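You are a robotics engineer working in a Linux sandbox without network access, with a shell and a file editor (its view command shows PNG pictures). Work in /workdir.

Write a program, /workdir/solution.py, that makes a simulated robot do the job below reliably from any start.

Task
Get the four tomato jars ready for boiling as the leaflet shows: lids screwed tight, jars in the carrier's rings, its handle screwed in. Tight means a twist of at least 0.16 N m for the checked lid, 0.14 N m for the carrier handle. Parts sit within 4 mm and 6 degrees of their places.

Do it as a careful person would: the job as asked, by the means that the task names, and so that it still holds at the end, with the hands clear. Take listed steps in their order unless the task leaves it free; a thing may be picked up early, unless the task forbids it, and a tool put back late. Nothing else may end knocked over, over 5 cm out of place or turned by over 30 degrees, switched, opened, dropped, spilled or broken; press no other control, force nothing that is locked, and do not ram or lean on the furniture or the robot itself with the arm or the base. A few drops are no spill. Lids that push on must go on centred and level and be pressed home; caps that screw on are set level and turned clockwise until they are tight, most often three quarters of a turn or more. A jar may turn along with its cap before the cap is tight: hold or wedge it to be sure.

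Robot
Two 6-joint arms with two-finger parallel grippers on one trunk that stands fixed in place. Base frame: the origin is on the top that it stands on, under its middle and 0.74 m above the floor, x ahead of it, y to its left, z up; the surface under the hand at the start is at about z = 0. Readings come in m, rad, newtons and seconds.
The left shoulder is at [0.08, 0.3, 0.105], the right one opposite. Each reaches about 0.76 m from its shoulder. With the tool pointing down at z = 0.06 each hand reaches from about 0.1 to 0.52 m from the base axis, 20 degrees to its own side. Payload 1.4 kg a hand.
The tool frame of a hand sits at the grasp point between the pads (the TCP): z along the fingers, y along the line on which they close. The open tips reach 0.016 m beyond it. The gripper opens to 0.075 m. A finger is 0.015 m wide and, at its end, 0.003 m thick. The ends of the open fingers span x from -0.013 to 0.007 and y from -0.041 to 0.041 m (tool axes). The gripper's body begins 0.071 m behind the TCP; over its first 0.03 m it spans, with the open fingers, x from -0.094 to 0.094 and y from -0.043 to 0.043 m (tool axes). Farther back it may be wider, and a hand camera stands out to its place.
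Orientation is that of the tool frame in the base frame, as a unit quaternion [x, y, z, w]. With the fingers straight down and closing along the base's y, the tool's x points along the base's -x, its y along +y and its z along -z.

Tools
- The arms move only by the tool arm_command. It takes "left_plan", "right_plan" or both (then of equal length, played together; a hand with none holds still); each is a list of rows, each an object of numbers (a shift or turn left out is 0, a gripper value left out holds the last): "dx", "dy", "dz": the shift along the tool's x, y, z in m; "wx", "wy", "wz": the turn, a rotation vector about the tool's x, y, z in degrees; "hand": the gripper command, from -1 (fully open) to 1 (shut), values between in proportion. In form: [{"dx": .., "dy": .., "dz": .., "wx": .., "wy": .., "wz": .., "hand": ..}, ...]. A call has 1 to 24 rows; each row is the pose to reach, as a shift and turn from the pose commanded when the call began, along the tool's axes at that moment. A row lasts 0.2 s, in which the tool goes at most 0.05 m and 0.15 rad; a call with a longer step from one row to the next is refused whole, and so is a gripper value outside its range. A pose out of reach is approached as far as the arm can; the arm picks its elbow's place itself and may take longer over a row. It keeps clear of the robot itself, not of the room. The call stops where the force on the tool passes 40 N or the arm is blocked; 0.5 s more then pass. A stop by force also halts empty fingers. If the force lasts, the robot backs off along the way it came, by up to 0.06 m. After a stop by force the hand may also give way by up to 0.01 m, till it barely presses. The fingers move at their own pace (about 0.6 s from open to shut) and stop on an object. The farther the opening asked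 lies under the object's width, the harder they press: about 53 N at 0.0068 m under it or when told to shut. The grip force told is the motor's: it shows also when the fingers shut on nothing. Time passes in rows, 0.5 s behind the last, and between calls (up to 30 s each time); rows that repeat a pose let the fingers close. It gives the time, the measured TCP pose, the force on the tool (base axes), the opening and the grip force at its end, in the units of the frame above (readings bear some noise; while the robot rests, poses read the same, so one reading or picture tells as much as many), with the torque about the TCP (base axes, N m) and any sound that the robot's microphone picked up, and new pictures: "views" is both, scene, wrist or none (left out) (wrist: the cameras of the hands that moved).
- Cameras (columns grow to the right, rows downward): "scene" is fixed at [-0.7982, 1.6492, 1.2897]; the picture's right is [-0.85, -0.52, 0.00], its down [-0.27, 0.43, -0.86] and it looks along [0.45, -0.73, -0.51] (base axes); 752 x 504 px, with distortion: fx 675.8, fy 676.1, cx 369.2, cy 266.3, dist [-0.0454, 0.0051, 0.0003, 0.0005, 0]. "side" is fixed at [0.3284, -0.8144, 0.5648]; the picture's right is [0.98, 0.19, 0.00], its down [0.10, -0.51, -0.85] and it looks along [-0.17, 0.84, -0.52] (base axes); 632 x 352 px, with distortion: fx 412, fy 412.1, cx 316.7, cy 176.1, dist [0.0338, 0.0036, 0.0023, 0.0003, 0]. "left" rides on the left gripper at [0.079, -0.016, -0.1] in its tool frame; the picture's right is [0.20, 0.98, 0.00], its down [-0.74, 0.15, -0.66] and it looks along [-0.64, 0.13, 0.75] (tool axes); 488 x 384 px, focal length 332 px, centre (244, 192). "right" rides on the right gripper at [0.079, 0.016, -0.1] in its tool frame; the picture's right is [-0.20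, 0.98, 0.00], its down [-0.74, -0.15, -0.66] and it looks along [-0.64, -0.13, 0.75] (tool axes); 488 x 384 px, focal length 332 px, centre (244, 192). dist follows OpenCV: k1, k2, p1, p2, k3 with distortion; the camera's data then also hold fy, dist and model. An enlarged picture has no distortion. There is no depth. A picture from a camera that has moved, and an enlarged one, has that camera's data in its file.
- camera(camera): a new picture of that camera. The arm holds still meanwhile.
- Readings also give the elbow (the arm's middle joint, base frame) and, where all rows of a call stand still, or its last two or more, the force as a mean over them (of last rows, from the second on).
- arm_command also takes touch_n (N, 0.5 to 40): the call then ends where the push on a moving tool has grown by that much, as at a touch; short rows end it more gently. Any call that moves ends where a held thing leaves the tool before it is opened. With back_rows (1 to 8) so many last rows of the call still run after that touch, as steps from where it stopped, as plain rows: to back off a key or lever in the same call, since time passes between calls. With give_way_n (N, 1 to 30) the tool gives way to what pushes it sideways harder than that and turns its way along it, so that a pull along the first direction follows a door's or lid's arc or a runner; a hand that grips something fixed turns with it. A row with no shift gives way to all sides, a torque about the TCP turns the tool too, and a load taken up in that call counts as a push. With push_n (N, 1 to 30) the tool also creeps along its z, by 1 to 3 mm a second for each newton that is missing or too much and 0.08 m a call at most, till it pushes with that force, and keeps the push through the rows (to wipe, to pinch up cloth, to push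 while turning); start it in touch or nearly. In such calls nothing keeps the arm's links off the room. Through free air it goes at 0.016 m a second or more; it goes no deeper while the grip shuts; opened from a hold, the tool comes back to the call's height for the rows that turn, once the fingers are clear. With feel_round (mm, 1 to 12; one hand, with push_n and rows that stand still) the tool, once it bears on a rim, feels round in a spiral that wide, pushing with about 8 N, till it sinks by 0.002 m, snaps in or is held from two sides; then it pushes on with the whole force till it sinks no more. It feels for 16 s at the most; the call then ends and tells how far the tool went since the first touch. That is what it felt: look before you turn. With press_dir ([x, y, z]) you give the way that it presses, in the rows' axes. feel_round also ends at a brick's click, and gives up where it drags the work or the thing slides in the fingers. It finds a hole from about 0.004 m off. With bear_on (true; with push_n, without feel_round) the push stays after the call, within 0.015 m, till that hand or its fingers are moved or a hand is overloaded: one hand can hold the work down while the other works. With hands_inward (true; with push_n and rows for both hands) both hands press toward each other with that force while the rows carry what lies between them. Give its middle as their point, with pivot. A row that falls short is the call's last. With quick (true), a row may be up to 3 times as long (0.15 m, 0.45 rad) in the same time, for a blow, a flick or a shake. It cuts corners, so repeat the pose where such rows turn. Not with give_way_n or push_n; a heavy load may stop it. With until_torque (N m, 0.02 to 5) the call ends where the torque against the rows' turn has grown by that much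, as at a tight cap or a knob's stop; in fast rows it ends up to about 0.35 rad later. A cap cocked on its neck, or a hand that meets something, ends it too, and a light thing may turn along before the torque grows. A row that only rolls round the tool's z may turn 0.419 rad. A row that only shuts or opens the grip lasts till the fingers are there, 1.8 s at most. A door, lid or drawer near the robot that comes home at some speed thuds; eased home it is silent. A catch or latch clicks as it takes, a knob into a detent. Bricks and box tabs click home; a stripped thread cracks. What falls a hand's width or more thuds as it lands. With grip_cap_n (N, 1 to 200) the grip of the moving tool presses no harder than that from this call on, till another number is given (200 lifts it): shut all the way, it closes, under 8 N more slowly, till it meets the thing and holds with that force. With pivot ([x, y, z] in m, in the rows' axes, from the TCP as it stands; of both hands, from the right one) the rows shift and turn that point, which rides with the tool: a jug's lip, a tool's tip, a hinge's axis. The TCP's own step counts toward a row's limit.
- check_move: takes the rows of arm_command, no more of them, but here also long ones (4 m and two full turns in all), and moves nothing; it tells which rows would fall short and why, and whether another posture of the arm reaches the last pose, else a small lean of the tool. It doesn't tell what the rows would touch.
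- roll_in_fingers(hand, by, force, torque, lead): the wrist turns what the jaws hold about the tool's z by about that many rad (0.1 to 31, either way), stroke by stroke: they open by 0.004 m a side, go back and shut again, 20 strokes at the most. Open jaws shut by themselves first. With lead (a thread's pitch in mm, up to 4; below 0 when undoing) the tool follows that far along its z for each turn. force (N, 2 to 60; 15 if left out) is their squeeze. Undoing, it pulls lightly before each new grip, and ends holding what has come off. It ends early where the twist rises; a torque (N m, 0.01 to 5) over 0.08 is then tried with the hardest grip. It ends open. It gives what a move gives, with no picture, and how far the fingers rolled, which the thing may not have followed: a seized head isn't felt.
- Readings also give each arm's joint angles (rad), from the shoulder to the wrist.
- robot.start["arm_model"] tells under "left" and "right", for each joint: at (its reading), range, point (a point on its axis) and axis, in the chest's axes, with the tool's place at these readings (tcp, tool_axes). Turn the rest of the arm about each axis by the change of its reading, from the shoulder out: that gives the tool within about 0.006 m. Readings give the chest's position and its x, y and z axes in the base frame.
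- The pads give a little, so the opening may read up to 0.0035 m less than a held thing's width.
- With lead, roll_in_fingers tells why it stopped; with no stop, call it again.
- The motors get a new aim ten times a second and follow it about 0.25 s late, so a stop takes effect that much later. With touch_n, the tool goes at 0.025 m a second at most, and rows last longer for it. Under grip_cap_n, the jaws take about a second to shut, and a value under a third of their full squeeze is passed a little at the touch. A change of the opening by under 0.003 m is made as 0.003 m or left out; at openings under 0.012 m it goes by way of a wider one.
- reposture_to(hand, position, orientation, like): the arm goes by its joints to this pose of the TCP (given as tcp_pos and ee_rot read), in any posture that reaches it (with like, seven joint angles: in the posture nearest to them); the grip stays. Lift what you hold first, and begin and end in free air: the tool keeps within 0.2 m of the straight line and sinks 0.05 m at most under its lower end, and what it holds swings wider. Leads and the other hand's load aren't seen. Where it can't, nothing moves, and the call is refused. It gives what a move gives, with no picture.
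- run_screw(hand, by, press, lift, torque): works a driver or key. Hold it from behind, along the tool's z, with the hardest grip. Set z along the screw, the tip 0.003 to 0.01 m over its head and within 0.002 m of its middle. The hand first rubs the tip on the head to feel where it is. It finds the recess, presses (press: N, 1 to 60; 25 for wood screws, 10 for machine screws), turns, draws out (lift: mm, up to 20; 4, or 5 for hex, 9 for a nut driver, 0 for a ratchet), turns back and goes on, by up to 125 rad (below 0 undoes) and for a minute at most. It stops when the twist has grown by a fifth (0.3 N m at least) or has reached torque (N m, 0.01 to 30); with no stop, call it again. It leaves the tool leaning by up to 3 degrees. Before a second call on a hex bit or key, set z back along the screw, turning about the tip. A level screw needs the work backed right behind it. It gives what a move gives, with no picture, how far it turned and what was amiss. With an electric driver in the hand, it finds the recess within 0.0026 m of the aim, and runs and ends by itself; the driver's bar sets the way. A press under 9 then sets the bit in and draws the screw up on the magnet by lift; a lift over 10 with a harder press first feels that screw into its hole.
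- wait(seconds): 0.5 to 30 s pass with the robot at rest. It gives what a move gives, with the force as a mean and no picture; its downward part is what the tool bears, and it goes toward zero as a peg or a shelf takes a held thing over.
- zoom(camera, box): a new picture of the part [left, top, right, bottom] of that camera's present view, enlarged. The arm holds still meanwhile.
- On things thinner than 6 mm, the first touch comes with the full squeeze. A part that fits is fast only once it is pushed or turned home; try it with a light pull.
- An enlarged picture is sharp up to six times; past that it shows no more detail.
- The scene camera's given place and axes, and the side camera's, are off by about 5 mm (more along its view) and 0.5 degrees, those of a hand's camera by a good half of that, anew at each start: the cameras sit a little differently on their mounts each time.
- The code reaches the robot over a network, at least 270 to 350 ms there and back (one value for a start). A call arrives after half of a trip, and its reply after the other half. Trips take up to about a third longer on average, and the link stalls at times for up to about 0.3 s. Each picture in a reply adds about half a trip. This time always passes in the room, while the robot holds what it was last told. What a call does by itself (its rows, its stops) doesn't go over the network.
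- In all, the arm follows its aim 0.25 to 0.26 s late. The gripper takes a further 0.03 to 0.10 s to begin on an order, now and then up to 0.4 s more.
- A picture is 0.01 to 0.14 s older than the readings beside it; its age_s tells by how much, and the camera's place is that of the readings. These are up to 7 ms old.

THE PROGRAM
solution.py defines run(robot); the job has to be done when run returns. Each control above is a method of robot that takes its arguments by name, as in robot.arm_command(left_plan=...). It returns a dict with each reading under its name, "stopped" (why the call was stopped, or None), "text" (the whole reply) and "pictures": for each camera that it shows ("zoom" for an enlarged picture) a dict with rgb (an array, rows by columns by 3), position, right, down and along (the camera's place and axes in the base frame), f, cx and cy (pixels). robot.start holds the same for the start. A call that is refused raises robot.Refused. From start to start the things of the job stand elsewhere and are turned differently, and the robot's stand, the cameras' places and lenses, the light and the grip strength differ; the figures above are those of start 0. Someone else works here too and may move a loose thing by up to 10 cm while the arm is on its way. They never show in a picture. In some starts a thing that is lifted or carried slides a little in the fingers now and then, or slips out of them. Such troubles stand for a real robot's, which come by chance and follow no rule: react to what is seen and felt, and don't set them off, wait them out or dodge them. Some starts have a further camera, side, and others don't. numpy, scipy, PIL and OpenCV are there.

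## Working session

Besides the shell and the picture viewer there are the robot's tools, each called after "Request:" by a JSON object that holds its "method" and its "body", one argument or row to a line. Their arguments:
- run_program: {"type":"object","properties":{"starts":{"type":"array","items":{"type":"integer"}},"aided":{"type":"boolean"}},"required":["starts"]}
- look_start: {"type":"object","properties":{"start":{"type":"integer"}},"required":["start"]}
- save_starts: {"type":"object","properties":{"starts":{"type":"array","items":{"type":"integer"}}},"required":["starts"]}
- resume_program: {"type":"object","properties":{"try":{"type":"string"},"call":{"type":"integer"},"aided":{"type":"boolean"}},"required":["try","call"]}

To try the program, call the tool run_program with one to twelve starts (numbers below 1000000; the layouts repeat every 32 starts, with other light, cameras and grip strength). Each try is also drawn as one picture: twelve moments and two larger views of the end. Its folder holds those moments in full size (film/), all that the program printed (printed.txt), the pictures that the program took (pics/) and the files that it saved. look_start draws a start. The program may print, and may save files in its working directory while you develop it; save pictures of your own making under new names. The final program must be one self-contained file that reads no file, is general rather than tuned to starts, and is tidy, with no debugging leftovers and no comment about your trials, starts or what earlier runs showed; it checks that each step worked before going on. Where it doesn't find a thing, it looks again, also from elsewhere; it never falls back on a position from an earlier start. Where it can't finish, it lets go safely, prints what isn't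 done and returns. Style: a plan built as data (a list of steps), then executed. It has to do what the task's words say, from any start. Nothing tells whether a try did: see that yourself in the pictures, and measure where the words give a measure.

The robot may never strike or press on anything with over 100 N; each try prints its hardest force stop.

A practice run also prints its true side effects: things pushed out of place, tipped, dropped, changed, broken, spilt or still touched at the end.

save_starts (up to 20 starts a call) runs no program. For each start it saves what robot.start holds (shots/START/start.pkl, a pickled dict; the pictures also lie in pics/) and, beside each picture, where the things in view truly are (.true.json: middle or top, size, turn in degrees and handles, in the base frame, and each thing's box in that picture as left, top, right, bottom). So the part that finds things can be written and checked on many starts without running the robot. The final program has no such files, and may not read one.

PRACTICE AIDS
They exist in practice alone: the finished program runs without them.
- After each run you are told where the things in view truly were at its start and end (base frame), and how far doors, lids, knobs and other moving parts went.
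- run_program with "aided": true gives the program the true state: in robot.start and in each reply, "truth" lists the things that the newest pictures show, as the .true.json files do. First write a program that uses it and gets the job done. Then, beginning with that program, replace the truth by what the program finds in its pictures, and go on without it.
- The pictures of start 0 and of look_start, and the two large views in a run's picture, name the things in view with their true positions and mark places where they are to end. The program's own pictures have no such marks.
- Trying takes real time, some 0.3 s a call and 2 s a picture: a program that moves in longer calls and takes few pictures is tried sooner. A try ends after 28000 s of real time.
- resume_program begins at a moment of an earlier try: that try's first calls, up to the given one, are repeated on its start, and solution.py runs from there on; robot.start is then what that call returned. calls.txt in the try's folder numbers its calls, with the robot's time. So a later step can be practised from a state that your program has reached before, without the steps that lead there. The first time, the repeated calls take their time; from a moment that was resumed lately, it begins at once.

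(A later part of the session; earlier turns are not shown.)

View /workdir/runs/058_start160014/film.png

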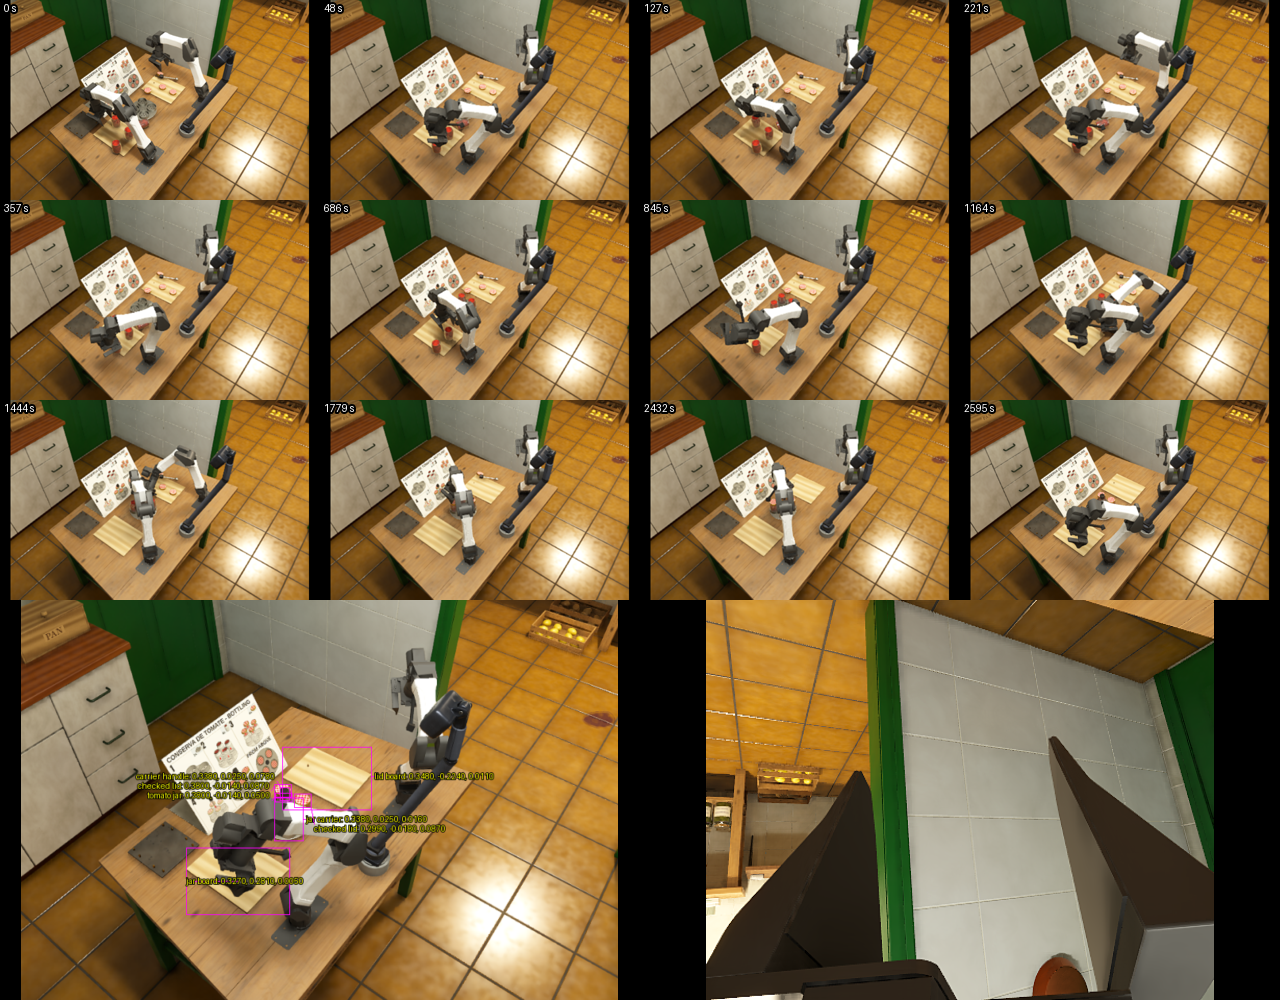

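Request:
{"method": "run_program", "body": {
  "starts": [160022,160023,160024,160025,160026,160027,160028,160029,160030,160004,160007,160015]
}}

```text
start 160022: the program ran to its end; ended at 1763 s after 823 calls; force stops 0; side effects: none; picture: runs/059_start160022/film.png
truly, at the start (base frame, m): jar carrier middle [0.262, 0.027, 0.016], turned 15.0 degrees; tomato jar middle [0.297, 0.333, 0.051], turned 129.0 degrees; tomato jar middle [0.208, 0.373, 0.051], turned -175.0 degrees; tomato jar middle [0.422, 0.324, 0.051], turned 0.0 degrees; tomato jar middle [0.382, 0.208, 0.051], turned -36.0 degrees; checked lid middle [0.404, -0.326, 0.016], turned 176.0 degrees; checked lid middle [0.221, -0.253, 0.016], turned -116.0 degrees; checked lid middle [0.195, -0.168, 0.016], turned -2.0 degrees; checked lid middle [0.415, -0.169, 0.016], turned -13.0 degrees; carrier handle middle [0.382, -0.259, 0.024], turned 1.0 degrees; jar board middle [0.335, 0.277, 0.005], turned -90.0 degrees; lid board middle [0.311, -0.243, 0.011], turned -90.0 degrees; trivet base middle [0.575, 0.367, 0.011], turned -90.0 degrees; preserves leaflet middle [0.59, 0.01, 0.133], turned -91.0 degrees; stave board middle [0.215, 0.317, -0.252], turned -90.0 degrees; hoop board middle [0.215, -0.263, -0.26], turned -90.0 degrees
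truly, at the end (base frame, m): jar carrier middle [0.264, 0.027, 0.016], turned 14.0 degrees; tomato jar middle [0.235, -0.021, 0.05], turned -141.0 degrees; tomato jar middle [0.215, 0.055, 0.05], turned -20.0 degrees; tomato jar middle [0.294, 0.078, 0.05], turned -116.0 degrees; tomato jar middle [0.313, -0.001, 0.05], turned -133.0 degrees; checked lid middle [0.215, 0.055, 0.087], turned 151.0 degrees; checked lid middle [0.294, 0.078, 0.087], turned 68.0 degrees; checked lid middle [0.313, -0.001, 0.087], turned 154.0 degrees; checked lid middle [0.235, -0.021, 0.087], turned 145.0 degrees; carrier handle middle [0.264, 0.027, 0.078], turned -156.0 degrees; jar board middle [0.335, 0.277, 0.005], turned -90.0 degrees; lid board middle [0.311, -0.243, 0.011], turned -90.0 degrees
All done.

start 160023: the program ran to its end; ended at 1759 s after 860 calls; force stops 0; side effects: none; picture: runs/059_start160023/film.png
truly, at the start (base frame, m): jar carrier middle [0.331, -0.014, 0.016], turned -97.0 degrees; tomato jar middle [0.309, 0.278, 0.051], turned -113.0 degrees; tomato jar middle [0.313, 0.146, 0.051], turned -16.0 degrees; tomato jar middle [0.431, 0.31, 0.051], turned -139.0 degrees; tomato jar middle [0.424, 0.151, 0.051], turned -104.0 degrees; checked lid middle [0.451, -0.332, 0.016], turned -92.0 degrees; checked lid middle [0.278, -0.313, 0.016], turned -141.0 degrees; checked lid middle [0.244, -0.186, 0.016], turned 41.0 degrees; checked lid middle [0.355, -0.379, 0.014], turned 89.0 degrees; carrier handle middle [0.451, -0.205, 0.019], turned 75.0 degrees; lid board middle [0.335, -0.273, 0.011], turned -90.0 degrees; jar board middle [0.334, 0.238, 0.005], turned -83.0 degrees; trivet base middle [0.575, 0.317,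 0.011], turned -90.0 degrees; preserves leaflet middle [0.595, -0.012, 0.133], turned -90.0 degrees
truly, at the end (base frame, m): jar carrier middle [0.332, -0.012, 0.016], turned -97.0 degrees; tomato jar middle [0.287, -0.045, 0.05], turned -1.0 degrees; tomato jar middle [0.368, -0.058, 0.05], turned -67.0 degrees; tomato jar middle [0.297, 0.032, 0.05], turned -62.0 degrees; tomato jar middle [0.378, 0.025, 0.05], turned 121.0 degrees; checked lid middle [0.287, -0.045, 0.087], turned 75.0 degrees; checked lid middle [0.378, 0.025, 0.087], turned 144.0 degrees; checked lid middle [0.368, -0.058, 0.087], turned -166.0 degrees; checked lid middle [0.297, 0.032, 0.087], turned -96.0 degrees; carrier handle middle [0.332, -0.012, 0.078], turned -159.0 degrees; lid board middle [0.335, -0.273, 0.011], turned -90.0 degrees; jar board middle [0.334, 0.238, 0.005], turned -83.0 degrees
All done.

start 160024: the program ran to its end; ended at 1898 s after 907 calls; force stops 0; side effects: none; picture: runs/059_start160024/film.png
truly, at the start (base frame, m): jar carrier middle [0.24, 0.146, 0.016], turned -86.0 degrees; tomato jar middle [0.231, 0.463, 0.051], turned -155.0 degrees; tomato jar middle [0.226, 0.377, 0.051], turned 163.0 degrees; tomato jar middle [0.356, 0.466, 0.051], turned -32.0 degrees; tomato jar middle [0.415, 0.315, 0.051], turned -56.0 degrees; checked lid middle [0.291, -0.052, 0.016], turned 61.0 degrees; checked lid middle [0.155, -0.102, 0.006], turned 171.0 degrees; checked lid middle [0.388, -0.047, 0.016], turned 62.0 degrees; checked lid middle [0.345, -0.228, 0.016], turned 141.0 degrees; carrier handle middle [0.473, -0.21, 0.015], turned -31.0 degrees; lid board middle [0.341, -0.132, 0.011], turned -88.0 degrees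; jar board middle [0.321, 0.403, 0.005], turned -96.0 degrees; trivet base middle [0.575, 0.467, 0.011], turned -90.0 degrees
truly, at the end (base frame, m): jar carrier middle [0.239, 0.14, 0.016], turned -87.0 degrees; tomato jar middle [0.278, 0.182, 0.05], turned 155.0 degrees; tomato jar middle [0.283, 0.101, 0.05], turned 14.0 degrees; tomato jar middle [0.196, 0.18, 0.05], turned 179.0 degrees; tomato jar middle [0.202, 0.097, 0.05], turned 20.0 degrees; checked lid middle [0.283, 0.101, 0.087], turned -72.0 degrees; checked lid middle [0.278, 0.182, 0.087], turned -116.0 degrees; checked lid middle [0.202, 0.097, 0.087], turned 71.0 degrees; checked lid middle [0.196, 0.18, 0.087], turned 172.0 degrees; carrier handle middle [0.239, 0.14, 0.078], turned -145.0 degrees; jar board middle [0.321, 0.403, 0.005], turned -96.0 degrees; lid board middle [0.341, -0.132, 0.011], turned -88.0 degrees
Trying to set lid 3 on its jar: the lid is no longer where it was.
All done.

start 160025: the program ran to its end; ended at 2284 s after 1032 calls; force stops 0; side effects: none; picture: runs/059_start160025/film.png
truly, at the start (base frame, m): jar carrier middle [0.28, 0.124, 0.016], turned 55.0 degrees; tomato jar middle [0.297, 0.423, 0.051], turned 164.0 degrees; tomato jar middle [0.258, 0.316, 0.051], turned -40.0 degrees; tomato jar middle [0.407, 0.455, 0.051], turned 128.0 degrees; tomato jar middle [0.395, 0.327, 0.051], turned -90.0 degrees; checked lid middle [0.225, -0.064, 0.016], turned -180.0 degrees; checked lid middle [0.15, -0.176, 0.006], turned -164.0 degrees; checked lid middle [0.453, -0.094, 0.016], turned -164.0 degrees; checked lid middle [0.373, -0.089, 0.016], turned 108.0 degrees; carrier handle middle [0.453, -0.214, 0.019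], turned -42.0 degrees; jar board middle [0.335, 0.377, 0.005], turned -90.0 degrees; lid board middle [0.335, -0.123, 0.011], turned -90.0 degrees; preserves leaflet middle [0.595, 0.127, 0.133], turned -90.0 degrees; trivet base middle [0.575, 0.467, 0.011], turned -90.0 degrees; pressure plate middle [0.325, -0.251, -0.244], turned -90.0 degrees; brass washer middle [0.235, -0.253, -0.25], turned -90.0 degrees
truly, at the end (base frame, m): jar carrier middle [0.282, 0.125, 0.016], turned 55.0 degrees; tomato jar middle [0.227, 0.115, 0.05], turned 162.0 degrees; tomato jar middle [0.292, 0.069, 0.05], turned -8.0 degrees; tomato jar middle [0.272, 0.183, 0.05], turned 46.0 degrees; tomato jar middle [0.338, 0.136, 0.05], turned 64.0 degrees; checked lid middle [0.292, 0.069, 0.087], turned 56.0 degrees; checked lid middle [0.272, 0.183, 0.087], turned -134.0 degrees; checked lid middle [0.227, 0.115, 0.087], turned -109.0 degrees; checked lid middle [0.338, 0.136, 0.087], turned 60.0 degrees; carrier handle middle [0.282, 0.125, 0.078], turned -151.0 degrees; jar board middle [0.335, 0.377, 0.005], turned -90.0 degrees; lid board middle [0.335, -0.123, 0.011], turned -90.0 degrees
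Trying to tighten lid 3: found no free way for the right arm.
Trying to tighten lid 3: found no free way for the right arm.
Trying to tighten lid 3: found no free way for the right arm.
All done.

start 160026: the program ran to its end; ended at 1799 s after 848 calls; force stops 0; side effects: none; picture: runs/059_start160026/film.png
truly, at the start (base frame, m): jar carrier middle [0.259, 0.065, 0.016], turned -83.0 degrees; tomato jar middle [0.252, 0.4, 0.051], turned 99.0 degrees; tomato jar middle [0.25, 0.292, 0.051], turned -36.0 degrees; tomato jar middle [0.389, 0.422, 0.051], turned -100.0 degrees; tomato jar middle [0.361, 0.282, 0.051], turned 24.0 degrees; checked lid middle [0.201, -0.091, 0.016], turned -144.0 degrees; checked lid middle [0.16, -0.24, 0.013], turned 91.0 degrees; checked lid middle [0.343, -0.122, 0.016], turned 45.0 degrees; checked lid middle [0.329, -0.273, 0.015], turned 18.0 degrees; carrier handle middle [0.416, -0.215, 0.02], turned -61.0 degrees; jar board middle [0.285, 0.327, 0.005], turned -90.0 degrees; lid board middle [0.298, -0.167, 0.011], turned -93.0 degrees; trivet base middle [0.525, 0.417, 0.011], turned -90.0 degrees; preserves leaflet middle [0.545, 0.077, 0.133], turned -90.0 degrees
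truly, at the end (base frame, m): jar carrier middle [0.259, 0.062, 0.016], turned -83.0 degrees; tomato jar middle [0.293, 0.107, 0.05], turned 102.0 degrees; tomato jar middle [0.305, 0.028, 0.05], turned 5.0 degrees; tomato jar middle [0.213, 0.096, 0.05], turned 116.0 degrees; tomato jar middle [0.224, 0.019, 0.05], turned -60.0 degrees; checked lid middle [0.305, 0.028, 0.087], turned -94.0 degrees; checked lid middle [0.293, 0.107, 0.087], turned -20.0 degrees; checked lid middle [0.224, 0.019, 0.087], turned -175.0 degrees; checked lid middle [0.213, 0.096, 0.087], turned -138.0 degrees; carrier handle middle [0.259, 0.062, 0.078], turned -88.0 degrees; jar board middle [0.285, 0.327, 0.005], turned -90.0 degrees; lid board middle [0.298, -0.167, 0.011], turned -93.0 degrees; trivet base middle [0.525, 0.417, 0.011], turned -90.0 degrees
All done.

start 160027: the program ran to its end; ended at 1914 s after 912 calls; force stops 0; side effects: none; picture: runs/059_start160027/film.png
truly, at the start (base frame, m): jar carrier middle [0.239, 0.116, 0.016], turned 176.0 degrees; tomato jar middle [0.264, 0.544, 0.027], turned -177.0 degrees; tomato jar middle [0.207, 0.355, 0.051], turned 180.0 degrees; tomato jar middle [0.423, 0.42, 0.051], turned -86.0 degrees; tomato jar middle [0.385, 0.308, 0.051], turned 90.0 degrees; checked lid middle [0.216, -0.059, 0.016], turned 141.0 degrees; checked lid middle [0.059, -0.108, 0.006], turned 178.0 degrees; checked lid middle [0.352, -0.124, 0.016], turned 140.0 degrees; checked lid middle [0.37, -0.214, 0.016], turned 138.0 degrees; carrier handle middle [0.432, -0.022, 0.019], turned 58.0 degrees; jar board middle [0.335, 0.377, 0.005], turned -90.0 degrees; lid board middle [0.335, -0.123, 0.011], turned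 -90.0 degrees; preserves leaflet middle [0.593, 0.152, 0.133], turned -90.0 degrees; trivet base middle [0.575, 0.467, 0.011], turned -90.0 degrees
truly, at the end (base frame, m): jar carrier middle [0.241, 0.119, 0.016], turned 174.0 degrees; tomato jar middle [0.205, 0.162, 0.05], turned -148.0 degrees; tomato jar middle [0.277, 0.075, 0.05], turned -37.0 degrees; tomato jar middle [0.198, 0.083, 0.05], turned -156.0 degrees; tomato jar middle [0.286, 0.155, 0.05], turned -95.0 degrees; checked lid middle [0.277, 0.075, 0.087], turned -167.0 degrees; checked lid middle [0.198, 0.083, 0.087], turned 77.0 degrees; checked lid middle [0.286, 0.155, 0.087], turned -157.0 degrees; checked lid middle [0.205, 0.162, 0.087], turned -171.0 degrees; carrier handle middle [0.241, 0.119, 0.078], turned -84.0 degrees; jar board middle [0.335, 0.377, 0.005], turned -90.0 degrees; lid board middle [0.335, -0.123, 0.011], turned -90.0 degrees
All done.

start 160028: the program ran to its end; ended at 2358 s after 1084 calls; force stops 0; side effects: none; picture: runs/059_start160028/film.png
truly, at the start (base frame, m): jar carrier middle [0.298, 0.145, 0.016], turned 167.0 degrees; tomato jar middle [0.3, 0.474, 0.051], turned -5.0 degrees; tomato jar middle [0.242, 0.332, 0.051], turned 103.0 degrees; tomato jar middle [0.397, 0.449, 0.051], turned -15.0 degrees; tomato jar middle [0.386, 0.345, 0.051], turned -64.0 degrees; checked lid middle [0.205, -0.017, 0.012], turned -3.0 degrees; checked lid middle [0.164, -0.164, 0.006], turned 128.0 degrees; checked lid middle [0.43, -0.231, 0.014], turned -77.0 degrees; checked lid middle [0.34, -0.014, 0.013], turned 99.0 degrees; carrier handle middle [0.338, -0.14, 0.024], turned 101.0 degrees; jar board middle [0.337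, 0.377, 0.005], turned -87.0 degrees; lid board middle [0.335, -0.123, 0.011], turned -90.0 degrees; preserves leaflet middle [0.597, 0.15, 0.133], turned -89.0 degrees; trivet base middle [0.575, 0.467, 0.011], turned -90.0 degrees; stave board middle [0.215, 0.417, -0.252], turned -90.0 degrees
truly, at the end (base frame, m): jar carrier middle [0.3, 0.146, 0.016], turned 168.0 degrees; tomato jar middle [0.269, 0.195, 0.05], turned 33.0 degrees; tomato jar middle [0.329, 0.099, 0.05], turned -85.0 degrees; tomato jar middle [0.253, 0.114, 0.05], turned -100.0 degrees; tomato jar middle [0.348, 0.178, 0.05], turned 100.0 degrees; checked lid middle [0.348, 0.178, 0.087], turned 4.0 degrees; checked lid middle [0.253, 0.114, 0.087], turned 165.0 degrees; checked lid middle [0.269, 0.195, 0.087], turned -160.0 degrees; checked lid middle [0.329, 0.099, 0.087], turned 76.0 degrees; carrier handle middle [0.3, 0.146, 0.078], turned -45.0 degrees; jar board middle [0.337, 0.377, 0.005], turned -87.0 degrees; lid board middle [0.335, -0.123, 0.011], turned -90.0 degrees
Trying to set lid 4 on its jar: the lid does not sit in its place.
Trying to set lid 4 on its jar: the left arm has no room for the lid.
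Trying to put the lid down: the left arm has no room for the lid.
Trying to put the lid down: the left arm has no room for the lid.
All done.

start 160029: the program ran to its end; ended at 2325 s after 1057 calls; force stops 0; side effects: none; picture: runs/059_start160029/film.png
truly, at the start (base frame, m): jar carrier middle [0.24, 0.095, 0.016], turned -87.0 degrees; tomato jar middle [0.144, 0.345, 0.028], turned 89.0 degrees; tomato jar middle [0.338, 0.379, 0.051], turned -171.0 degrees; tomato jar middle [0.443, 0.546, 0.027], turned -3.0 degrees; tomato jar middle [0.362, 0.213, 0.028], turned 178.0 degrees; checked lid middle [0.25, -0.073, 0.016], turned -90.0 degrees; checked lid middle [0.22, -0.21, 0.015], turned -97.0 degrees; checked lid middle [0.433, -0.131, 0.017], turned -121.0 degrees; checked lid middle [0.298, -0.177, 0.016], turned 18.0 degrees; carrier handle middle [0.435, -0.219, 0.019], turned -35.0 degrees; jar board middle [0.335, 0.377, 0.005], turned -90.0 degrees; lid board middle [0.335, -0.123, 0.011], turned -90.0 degrees; trivet base middle [0.575, 0.467, 0.011], turned -90.0 degrees; preserves leaflet middle [0.591, 0.099, 0.133], turned -88.0 degrees; pressure plate middle [0.325, -0.251, -0.244], turned -90.0 degrees; stave board middle [0.215, 0.417, -0.252], turned -90.0 degrees
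truly, at the end (base frame, m): jar carrier middle [0.242, 0.092, 0.016], turned -86.0 degrees; tomato jar middle [0.199, 0.129, 0.05], turned -8.0 degrees; tomato jar middle [0.284, 0.055, 0.05], turned 89.0 degrees; tomato jar middle [0.281, 0.137, 0.05], turned -49.0 degrees; tomato jar middle [0.205, 0.049, 0.05], turned 0.0 degrees; checked lid middle [0.284, 0.055, 0.087], turned -26.0 degrees; checked lid middle [0.199, 0.129, 0.087], turned -164.0 degrees; checked lid middle [0.281, 0.137, 0.087], turned -107.0 degrees; checked lid middle [0.205, 0.049, 0.087], turned 80.0 degrees; carrier handle middle [0.242, 0.092, 0.078], turned 176.0 degrees; jar board middle [0.335, 0.377, 0.005], turned -90.0 degrees; lid board middle [0.335, -0.123, 0.011], turned -90.0 degrees
All done.

start 160030: the program ran to its end; ended at 2025 s after 935 calls; force stops 0; side effects: none; picture: runs/059_start160030/film.png
truly, at the start (base frame, m): jar carrier middle [0.335, 0.027, 0.016], turned -90.0 degrees; tomato jar middle [0.218, 0.32, 0.051], turned 49.0 degrees; tomato jar middle [0.205, 0.193, 0.051], turned 64.0 degrees; tomato jar middle [0.364, 0.431, 0.028], turned -3.0 degrees; tomato jar middle [0.382, 0.255, 0.051], turned 134.0 degrees; checked lid middle [0.257, -0.122, 0.014], turned 170.0 degrees; checked lid middle [0.211, -0.226, 0.014], turned -37.0 degrees; checked lid middle [0.351, -0.176, 0.016], turned -48.0 degrees; checked lid middle [0.411, -0.283, 0.016], turned 60.0 degrees; carrier handle middle [0.423, -0.144, 0.02], turned -169.0 degrees; jar board middle [0.314, 0.269, 0.005], turned -93.0 degrees; lid board middle [0.348, -0.226, 0.011], turned -88.0 degrees; trivet base middle [0.575, 0.367, 0.011], turned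 -90.0 degrees; preserves leaflet middle [0.595, 0.027, 0.133], turned -90.0 degrees
truly, at the end (base frame, m): jar carrier middle [0.338, 0.027, 0.016], turned -90.0 degrees; tomato jar middle [0.299, -0.014, 0.05], turned -151.0 degrees; tomato jar middle [0.379, -0.013, 0.05], turned 53.0 degrees; tomato jar middle [0.299, 0.068, 0.05], turned -26.0 degrees; tomato jar middle [0.378, 0.068, 0.05], turned 75.0 degrees; checked lid middle [0.379, -0.013, 0.087], turned -128.0 degrees; checked lid middle [0.299, -0.014, 0.087], turned -146.0 degrees; checked lid middle [0.378, 0.068, 0.087], turned -31.0 degrees; checked lid middle [0.299, 0.068, 0.087], turned -166.0 degrees; carrier handle middle [0.338, 0.027, 0.078], turned -142.0 degrees; jar board middle [0.314, 0.269, 0.005], turned -93.0 degrees; lid board middle [0.348, -0.226, 0.011], turned -88.0 degrees
Trying to set lid 1 on its jar: the lid is no longer where it was.
All done.

start 160004: the program ran to its end; ended at 2078 s after 962 calls; force stops 0; side effects: none; picture: runs/059_start160004/film.png
truly, at the start (base frame, m): jar carrier middle [0.312, 0.121, 0.016], turned -104.0 degrees; tomato jar middle [0.313, 0.539, 0.027], turned 0.0 degrees; tomato jar middle [0.217, 0.339, 0.051], turned -147.0 degrees; tomato jar middle [0.311, 0.339, 0.051], turned 139.0 degrees; tomato jar middle [0.418, 0.333, 0.051], turned 46.0 degrees; checked lid middle [0.361, -0.068, 0.016], turned -172.0 degrees; checked lid middle [0.201, -0.223, 0.012], turned -94.0 degrees; checked lid middle [0.446, -0.075, 0.016], turned 74.0 degrees; checked lid middle [0.393, -0.218, 0.016], turned 130.0 degrees; carrier handle middle [0.46, -0.173, 0.024], turned 96.0 degrees; jar board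 middle [0.323, 0.369, 0.005], turned -93.0 degrees; lid board middle [0.335, -0.123, 0.011], turned -90.0 degrees; preserves leaflet middle [0.595, 0.127, 0.133], turned -90.0 degrees; trivet base middle [0.575, 0.467, 0.011], turned -90.0 degrees; pressure plate middle [0.325, -0.251, -0.244], turned -90.0 degrees; brass washer middle [0.235, -0.253, -0.25], turned -90.0 degrees
truly, at the end (base frame, m): jar carrier middle [0.317, 0.12, 0.016], turned -103.0 degrees; tomato jar middle [0.288, 0.168, 0.05], turned -115.0 degrees; tomato jar middle [0.364, 0.151, 0.05], turned -102.0 degrees; tomato jar middle [0.349, 0.072, 0.05], turned -124.0 degrees; tomato jar middle [0.268, 0.091, 0.05], turned 115.0 degrees; checked lid middle [0.349, 0.072, 0.087], turned -88.0 degrees; checked lid middle [0.288, 0.168, 0.087], turned 13.0 degrees; checked lid middle [0.364, 0.151, 0.087], turned -130.0 degrees; checked lid middle [0.268, 0.091, 0.087], turned -124.0 degrees; carrier handle middle [0.317, 0.12, 0.078], turned -136.0 degrees; jar board middle [0.323, 0.369, 0.005], turned -93.0 degrees; lid board middle [0.335, -0.123, 0.011], turned -90.0 degrees
All done.

start 160007: the program ran to its end; ended at 2655 s after 1281 calls; force stops 0; side effects: none; picture: runs/059_start160007/film.png
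truly, at the start (base frame, m): jar carrier middle [0.322, -0.145, 0.016], turned 171.0 degrees; tomato jar middle [0.219, 0.196, 0.051], turned -113.0 degrees; tomato jar middle [0.12, -0.092, 0.028], turned -76.0 degrees; tomato jar middle [0.333, 0.203, 0.051], turned 26.0 degrees; tomato jar middle [0.236, 0.076, 0.051], turned 80.0 degrees; checked lid middle [0.16, -0.279, 0.013], turned 122.0 degrees; checked lid middle [0.025, -0.449, 0.006], turned 172.0 degrees; checked lid middle [0.399, -0.323, 0.016], turned 86.0 degrees; checked lid middle [0.293, -0.465, 0.016], turned 74.0 degrees; carrier handle middle [0.383, -0.396, 0.02], turned -47.0 degrees; lid board middle [0.285, -0.373, 0.011], turned -90.0 degrees; trivet base middle [0.525, 0.217, 0.011], turned -90.0 degrees; preserves leaflet middle [0.545, -0.123, 0.133], turned -90.0 degrees; jar board middle [0.277, 0.129, 0.005], turned -86.0 degrees
truly, at the end (base frame, m): jar carrier middle [0.333, -0.144, 0.016], turned 167.0 degrees; tomato jar middle [0.38, -0.113, 0.05], turned 106.0 degrees; tomato jar middle [0.303, -0.094, 0.05], turned -61.0 degrees; tomato jar middle [0.282, -0.174, 0.05], turned 81.0 degrees; tomato jar middle [0.363, -0.192, 0.05], turned -18.0 degrees; checked lid middle [0.282, -0.174, 0.087], turned 17.0 degrees; checked lid middle [0.303, -0.094, 0.087], turned 130.0 degrees; checked lid middle [0.363, -0.192, 0.087], turned -19.0 degrees; checked lid middle [0.38, -0.113, 0.087], turned -98.0 degrees; carrier handle middle [0.333, -0.144, 0.078], turned 169.0 degrees; lid board middle [0.285, -0.373, 0.011], turned -90.0 degrees; jar board middle [0.277, 0.129, 0.005], turned -86.0 degrees
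Trying to set the handle on its stud: lost sight of the handle's socket.
All done.

start 160015: the program ran to its end; ended at 1833 s after 862 calls; force stops 0; side effects: none; picture: runs/059_start160015/film.png
truly, at the start (base frame, m): jar carrier middle [0.285, 0.069, 0.016], turned 99.0 degrees; tomato jar middle [0.221, 0.398, 0.051], turned 19.0 degrees; tomato jar middle [0.275, 0.229, 0.051], turned 128.0 degrees; tomato jar middle [0.219, 0.307, 0.051], turned -3.0 degrees; tomato jar middle [0.419, 0.262, 0.051], turned 124.0 degrees; checked lid middle [0.306, -0.192, 0.016], turned -81.0 degrees; checked lid middle [0.231, -0.184, 0.016], turned 176.0 degrees; checked lid middle [0.42, -0.101, 0.016], turned 12.0 degrees; checked lid middle [0.444, -0.243, 0.016], turned 9.0 degrees; carrier handle middle [0.368, -0.229, 0.019], turned -146.0 degrees; jar board middle [0.3, 0.327, 0.005], turned -83.0 degrees; lid board middle [0.346, -0.162, 0.011], turned -93.0 degrees; trivet base middle [0.575, 0.417, 0.011], turned -90.0 degrees; preserves leaflet middle [0.595, 0.077, 0.133], turned -90.0 degrees
truly, at the end (base frame, m): jar carrier middle [0.287, 0.068, 0.016], turned 99.0 degrees; tomato jar middle [0.243, 0.1, 0.05], turned -17.0 degrees; tomato jar middle [0.334, 0.034, 0.05], turned -37.0 degrees; tomato jar middle [0.321, 0.115, 0.05], turned 71.0 degrees; tomato jar middle [0.254, 0.02, 0.05], turned 40.0 degrees; checked lid middle [0.321, 0.115, 0.087], turned 39.0 degrees; checked lid middle [0.254, 0.02, 0.087], turned -44.0 degrees; checked lid middle [0.334, 0.034, 0.087], turned 101.0 degrees; checked lid middle [0.243, 0.1, 0.087], turned 108.0 degrees; carrier handle middle [0.287, 0.068, 0.078],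 turned -155.0 degrees; jar board middle [0.3, 0.327, 0.005], turned -83.0 degrees; lid board middle [0.346, -0.162, 0.011], turned -93.0 degrees
All done.
```

```bash
cd /workdir; grep -n -i -E "open\(|pickle|truth|imwrite|\.save\(|debug|todo|trial|start [0-9]|earlier run|import " solution.py; echo; grep -n "print(" solution.py; echo; sed -n 1,60p solution.py
```

```text
8:import contextlib
9:import copy
10:import itertools
12:import cv2
13:import numpy as np
14:from scipy import ndimage
15:from scipy.optimize import least_squares
16:from scipy.spatial import cKDTree
17:from scipy.spatial.transform import Rotation

2115:        print(f"Trying to {aim}: {trouble}.")
2428:    print("Not done: " + "; ".join(step.name for step in remaining) if remaining else "All done.")

"""Gets four tomato jars ready for boiling, in the leaflet's order: jars into the carrier's rings, lids, handle.

The hand cameras find everything; the carrier's drain holes show them how far the arms' readings are off.
make_plan lists the steps. Each one checks its result by sight and feel, and after a trouble the hands are
emptied, the table is looked over again and the step is tried anew.
"""

import contextlib
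import copy
import itertools

import cv2
import numpy as np
from scipy import ndimage
from scipy.optimize import least_squares
from scipy.spatial import cKDTree
from scipy.spatial.transform import Rotation

# ---------------------------------------------------------------------------
# The parts (m)
# ---------------------------------------------------------------------------

JAR_R, JAR_H = 0.028, 0.082
LID_R, LID_H, CHECKS = 0.027, 0.012, 0.00972
HANDLE_L, KNOB_R, KNOB_L, SOCKET_R, SOCKET_L, ROD_R = 0.138, 0.0155, 0.028, 0.012, 0.018, 0.005
PLATE_R, PLATE_H, RING_R, RING_TOP = 0.092, 0.009, 0.033, 0.031
STUD_TOP, THREAD_TOP = 0.022, 0.015
BOARD_H, BOARD_HALF, PEG_AT = 0.010, np.array([0.13, 0.10]), 0.086
TRIVET_H, TRIVET_HALF = 0.022, 0.083
RINGS = 0.0403 * np.array([[1, 1, 0], [-1, 1, 0], [-1, -1, 0], [1, -1, 0]])
RING_HOLES = np.array([[r * np.cos(a), r * np.sin(a), PLATE_H] for r, a in [(0, 0)] + [(0.017, k * np.pi / 3) for k in range(6)]])
HOLES = (RINGS[:, None] + RING_HOLES).reshape(-1, 3)

# ---------------------------------------------------------------------------
# Poses: 4 x 4 matrices, singly or in stacks
# ---------------------------------------------------------------------------

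X, Y, Z = np.eye(3)
inv = np.linalg.inv
rad = np.radians
CIRCLE = np.array([[np.cos(a), np.sin(a), 0] for a in np.arange(48) * np.pi / 24])


def norm(v):
    return np.linalg.norm(v, axis=-1)


def unit(v):
    return v / np.maximum(norm(v), 1e-12)[..., None]


def angle(a, b):
    return np.arccos(np.clip((unit(a) * unit(b)).sum(-1), -1, 1))


def rot(axis, a):
    """Rotation matrices about the coordinate axis 0, 1 or 2."""
    a = np.asarray(a, float)
    i, j = (axis + 1) % 3, (axis + 2) % 3
    R = np.zeros(a.shape + (3, 3))
```

```bash
cd /workdir; sed -n 2095,2135p solution.py; grep -n "def clear_hands" -A48 solution.py; ls runs/059_start160028; head -c 1200 runs/059_start160028/calls.txt; echo; grep -l -i -E "thud|crack" runs/05[89]_*/calls.txt
```

```text
# ---------------------------------------------------------------------------
# The steps of the job
# ---------------------------------------------------------------------------

SET_HEIGHT = {JAR: PLATE_H + JAR_H / 2, LID: 0.091, HANDLE: 0.084}
TIGHT_HEIGHT = {LID: 0.087, HANDLE: 0.078}
LID_TURN, HANDLE_TURN = rad(280), rad(8 * 360)
LID_TORQUES, HANDLE_TORQUES = (0.3, 0.55), (0.25, 0.32)  # N m, with a margin for the friction of the joints
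STUD = "stud"
TRIES = 7


@contextlib.contextmanager
def reported(aim):
    """Print a trouble, or a fit that has nothing to go by, on the way to an aim, and go on."""
    try:
        yield
    except (Trouble, ValueError) as trouble:
        print(f"Trying to {aim}: {trouble}.")


def seat_pose(cell, kind, seat):
    """Where a part is when it has just been set in its place."""
    if kind is LID:
        under = cell.seated(JAR, seat).at
    else:
        under = apply(cell.carrier, cell.rings[seat] if kind is JAR else np.zeros(3))
    return pose([*under[:2], SET_HEIGHT[kind]])


def open_seats(cell):
    """The kinds and seats that could take a part now."""
    seats = [(LID if cell.seated(JAR, k) else JAR, k) for k in range(len(RINGS)) if not cell.seated(LID, k)]
    return seats or [(HANDLE, STUD)] * (not cell.seated(HANDLE, STUD))


def map_table(cell):
    """Find the carrier, calibrate both arms on it, and find all else."""
    for arm in cell.arms:
2353:def clear_hands(cell):
2354-    """Put down what is held, and draw both arms back."""
2355-    for arm in cell.arms:
2356-        with reported(f"clear the {arm.hand} hand"):
2357-            if arm.held:
2358-                unload(cell, arm)
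2359-            elif arm.T[2, 3] < 0.16:
2360-                arm.set_grip(max(arm.width, min(arm.width + 0.016, OPENING)))
2361-                ways = np.array([backed(arm.T, 0.05), backed(arm.T, 0.025), raised(arm.T, 0.03)])
2362-                ways = ways[arm.reach(ways)[1] > 0.01]
2363-                if len(ways):
2364-                    arm.glide(ways[0], 0.015)
2365-    for arm in cell.arms:
2366-        with reported(f"draw the {arm.hand} arm back"):
2367-            cell.park(arm)
2368-
2369-
2370-def recover(cell):
2371-    """After a trouble, empty the hands and look over the whole table again."""
2372-    clear_hands(cell)
2373-    if cell.rings is None:
2374-        return
2375-    cell.mapped = False
2376-    views = cell.survey()
2377-    carrier = None
2378-    if len(cell.empty_rings()):
2379-        carrier, hits, _ = max((track_carrier(view, cell.carrier, cell.empty_rings()) for view in views), key=lambda found: found[1])
2380-        carrier = carrier if hits > 5 else None
2381-    if carrier is None and len(cell.empty_rings()) < 2:
2382-        carrier = find_full_carrier(views, cell.carrier)
2383-    if carrier is not None and norm((carrier - cell.carrier)[:3, 3]) > 0.012:
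2384-        cell.move_carrier(carrier)
2385-    find_parts(cell, views)
2386-
2387-
2388-class Step:
2389-    """One step of the plan: what to do, and how to tell that it is done."""
2390-
2391-    def __init__(self, name, act, done, *args):
2392-        self.name, self.act, self.done, self.args = name, act, done, args
2393-        self.tries = 0
2394-
2395-
2396-def make_plan():
2397-    def is_(kind, state):
2398-        return lambda cell, seat: bool(getattr(cell.seated(kind, seat), state, False))
2399-    plan = [Step("find the carrier and the parts", map_table, lambda cell: cell.rings is not None)]
2400-    plan += [Step(f"stand jar {k + 1} in its ring", seat_jar, is_(JAR, "upright"), k) for k in range(4)]
2401-    for k in range(4):
calls.txt
film
film.png
pics
printed.txt
solution.py
1 1.7 s arm_command
2 3.6 s arm_command
3 6.5 s arm_command
4 10.1 s arm_command
5 10.5 s camera
6 13.8 s arm_command
7 14.1 s camera
8 20.1 s arm_command
9 23.2 s arm_command
10 23.5 s camera
11 25.8 s arm_command
12 26.2 s camera
13 28.8 s arm_command
14 29.2 s camera
15 31.8 s arm_command
16 32.2 s camera
17 34.8 s arm_command
18 35.1 s camera
19 37.2 s arm_command
20 37.6 s camera
21 39.9 s arm_command
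22 40.2 s camera
23 43.3 s arm_command
24 43.7 s camera
25 46.0 s arm_command
26 46.4 s camera
27 50.2 s arm_command
28 53.5 s arm_command
29 53.9 s camera
30 57.2 s arm_command
31 57.6 s camera
32 63.6 s arm_command
33 66.7 s arm_command
34 67.1 s camera
35 69.4 s arm_command
36 69.8 s camera
37 72.5 s arm_command
38 72.8 s camera
39 75.5 s arm_command
40 75.9 s camera
41 78.3 s arm_command
42 78.7 s camera
43 80.8 s arm_command
44 81.2 s camera
45 83.5 s arm_command
46 83.9 s camera
47 87.0 s arm_command
48 87.4 s camera
49 89.7 s arm_command
50 90.1 s camera
51 95.2 s arm_command
52 95.6 s zoom
53 98.0 s arm_command
54 98.4 s zoom
55 100.6 s arm_command
56 101.0 s zoom
57 104.2 s arm_command
58 104.6 s zoom
59 107.8 s arm_command
60 108.3 s zoom
61 114.2 s arm_command
62 115.3
```

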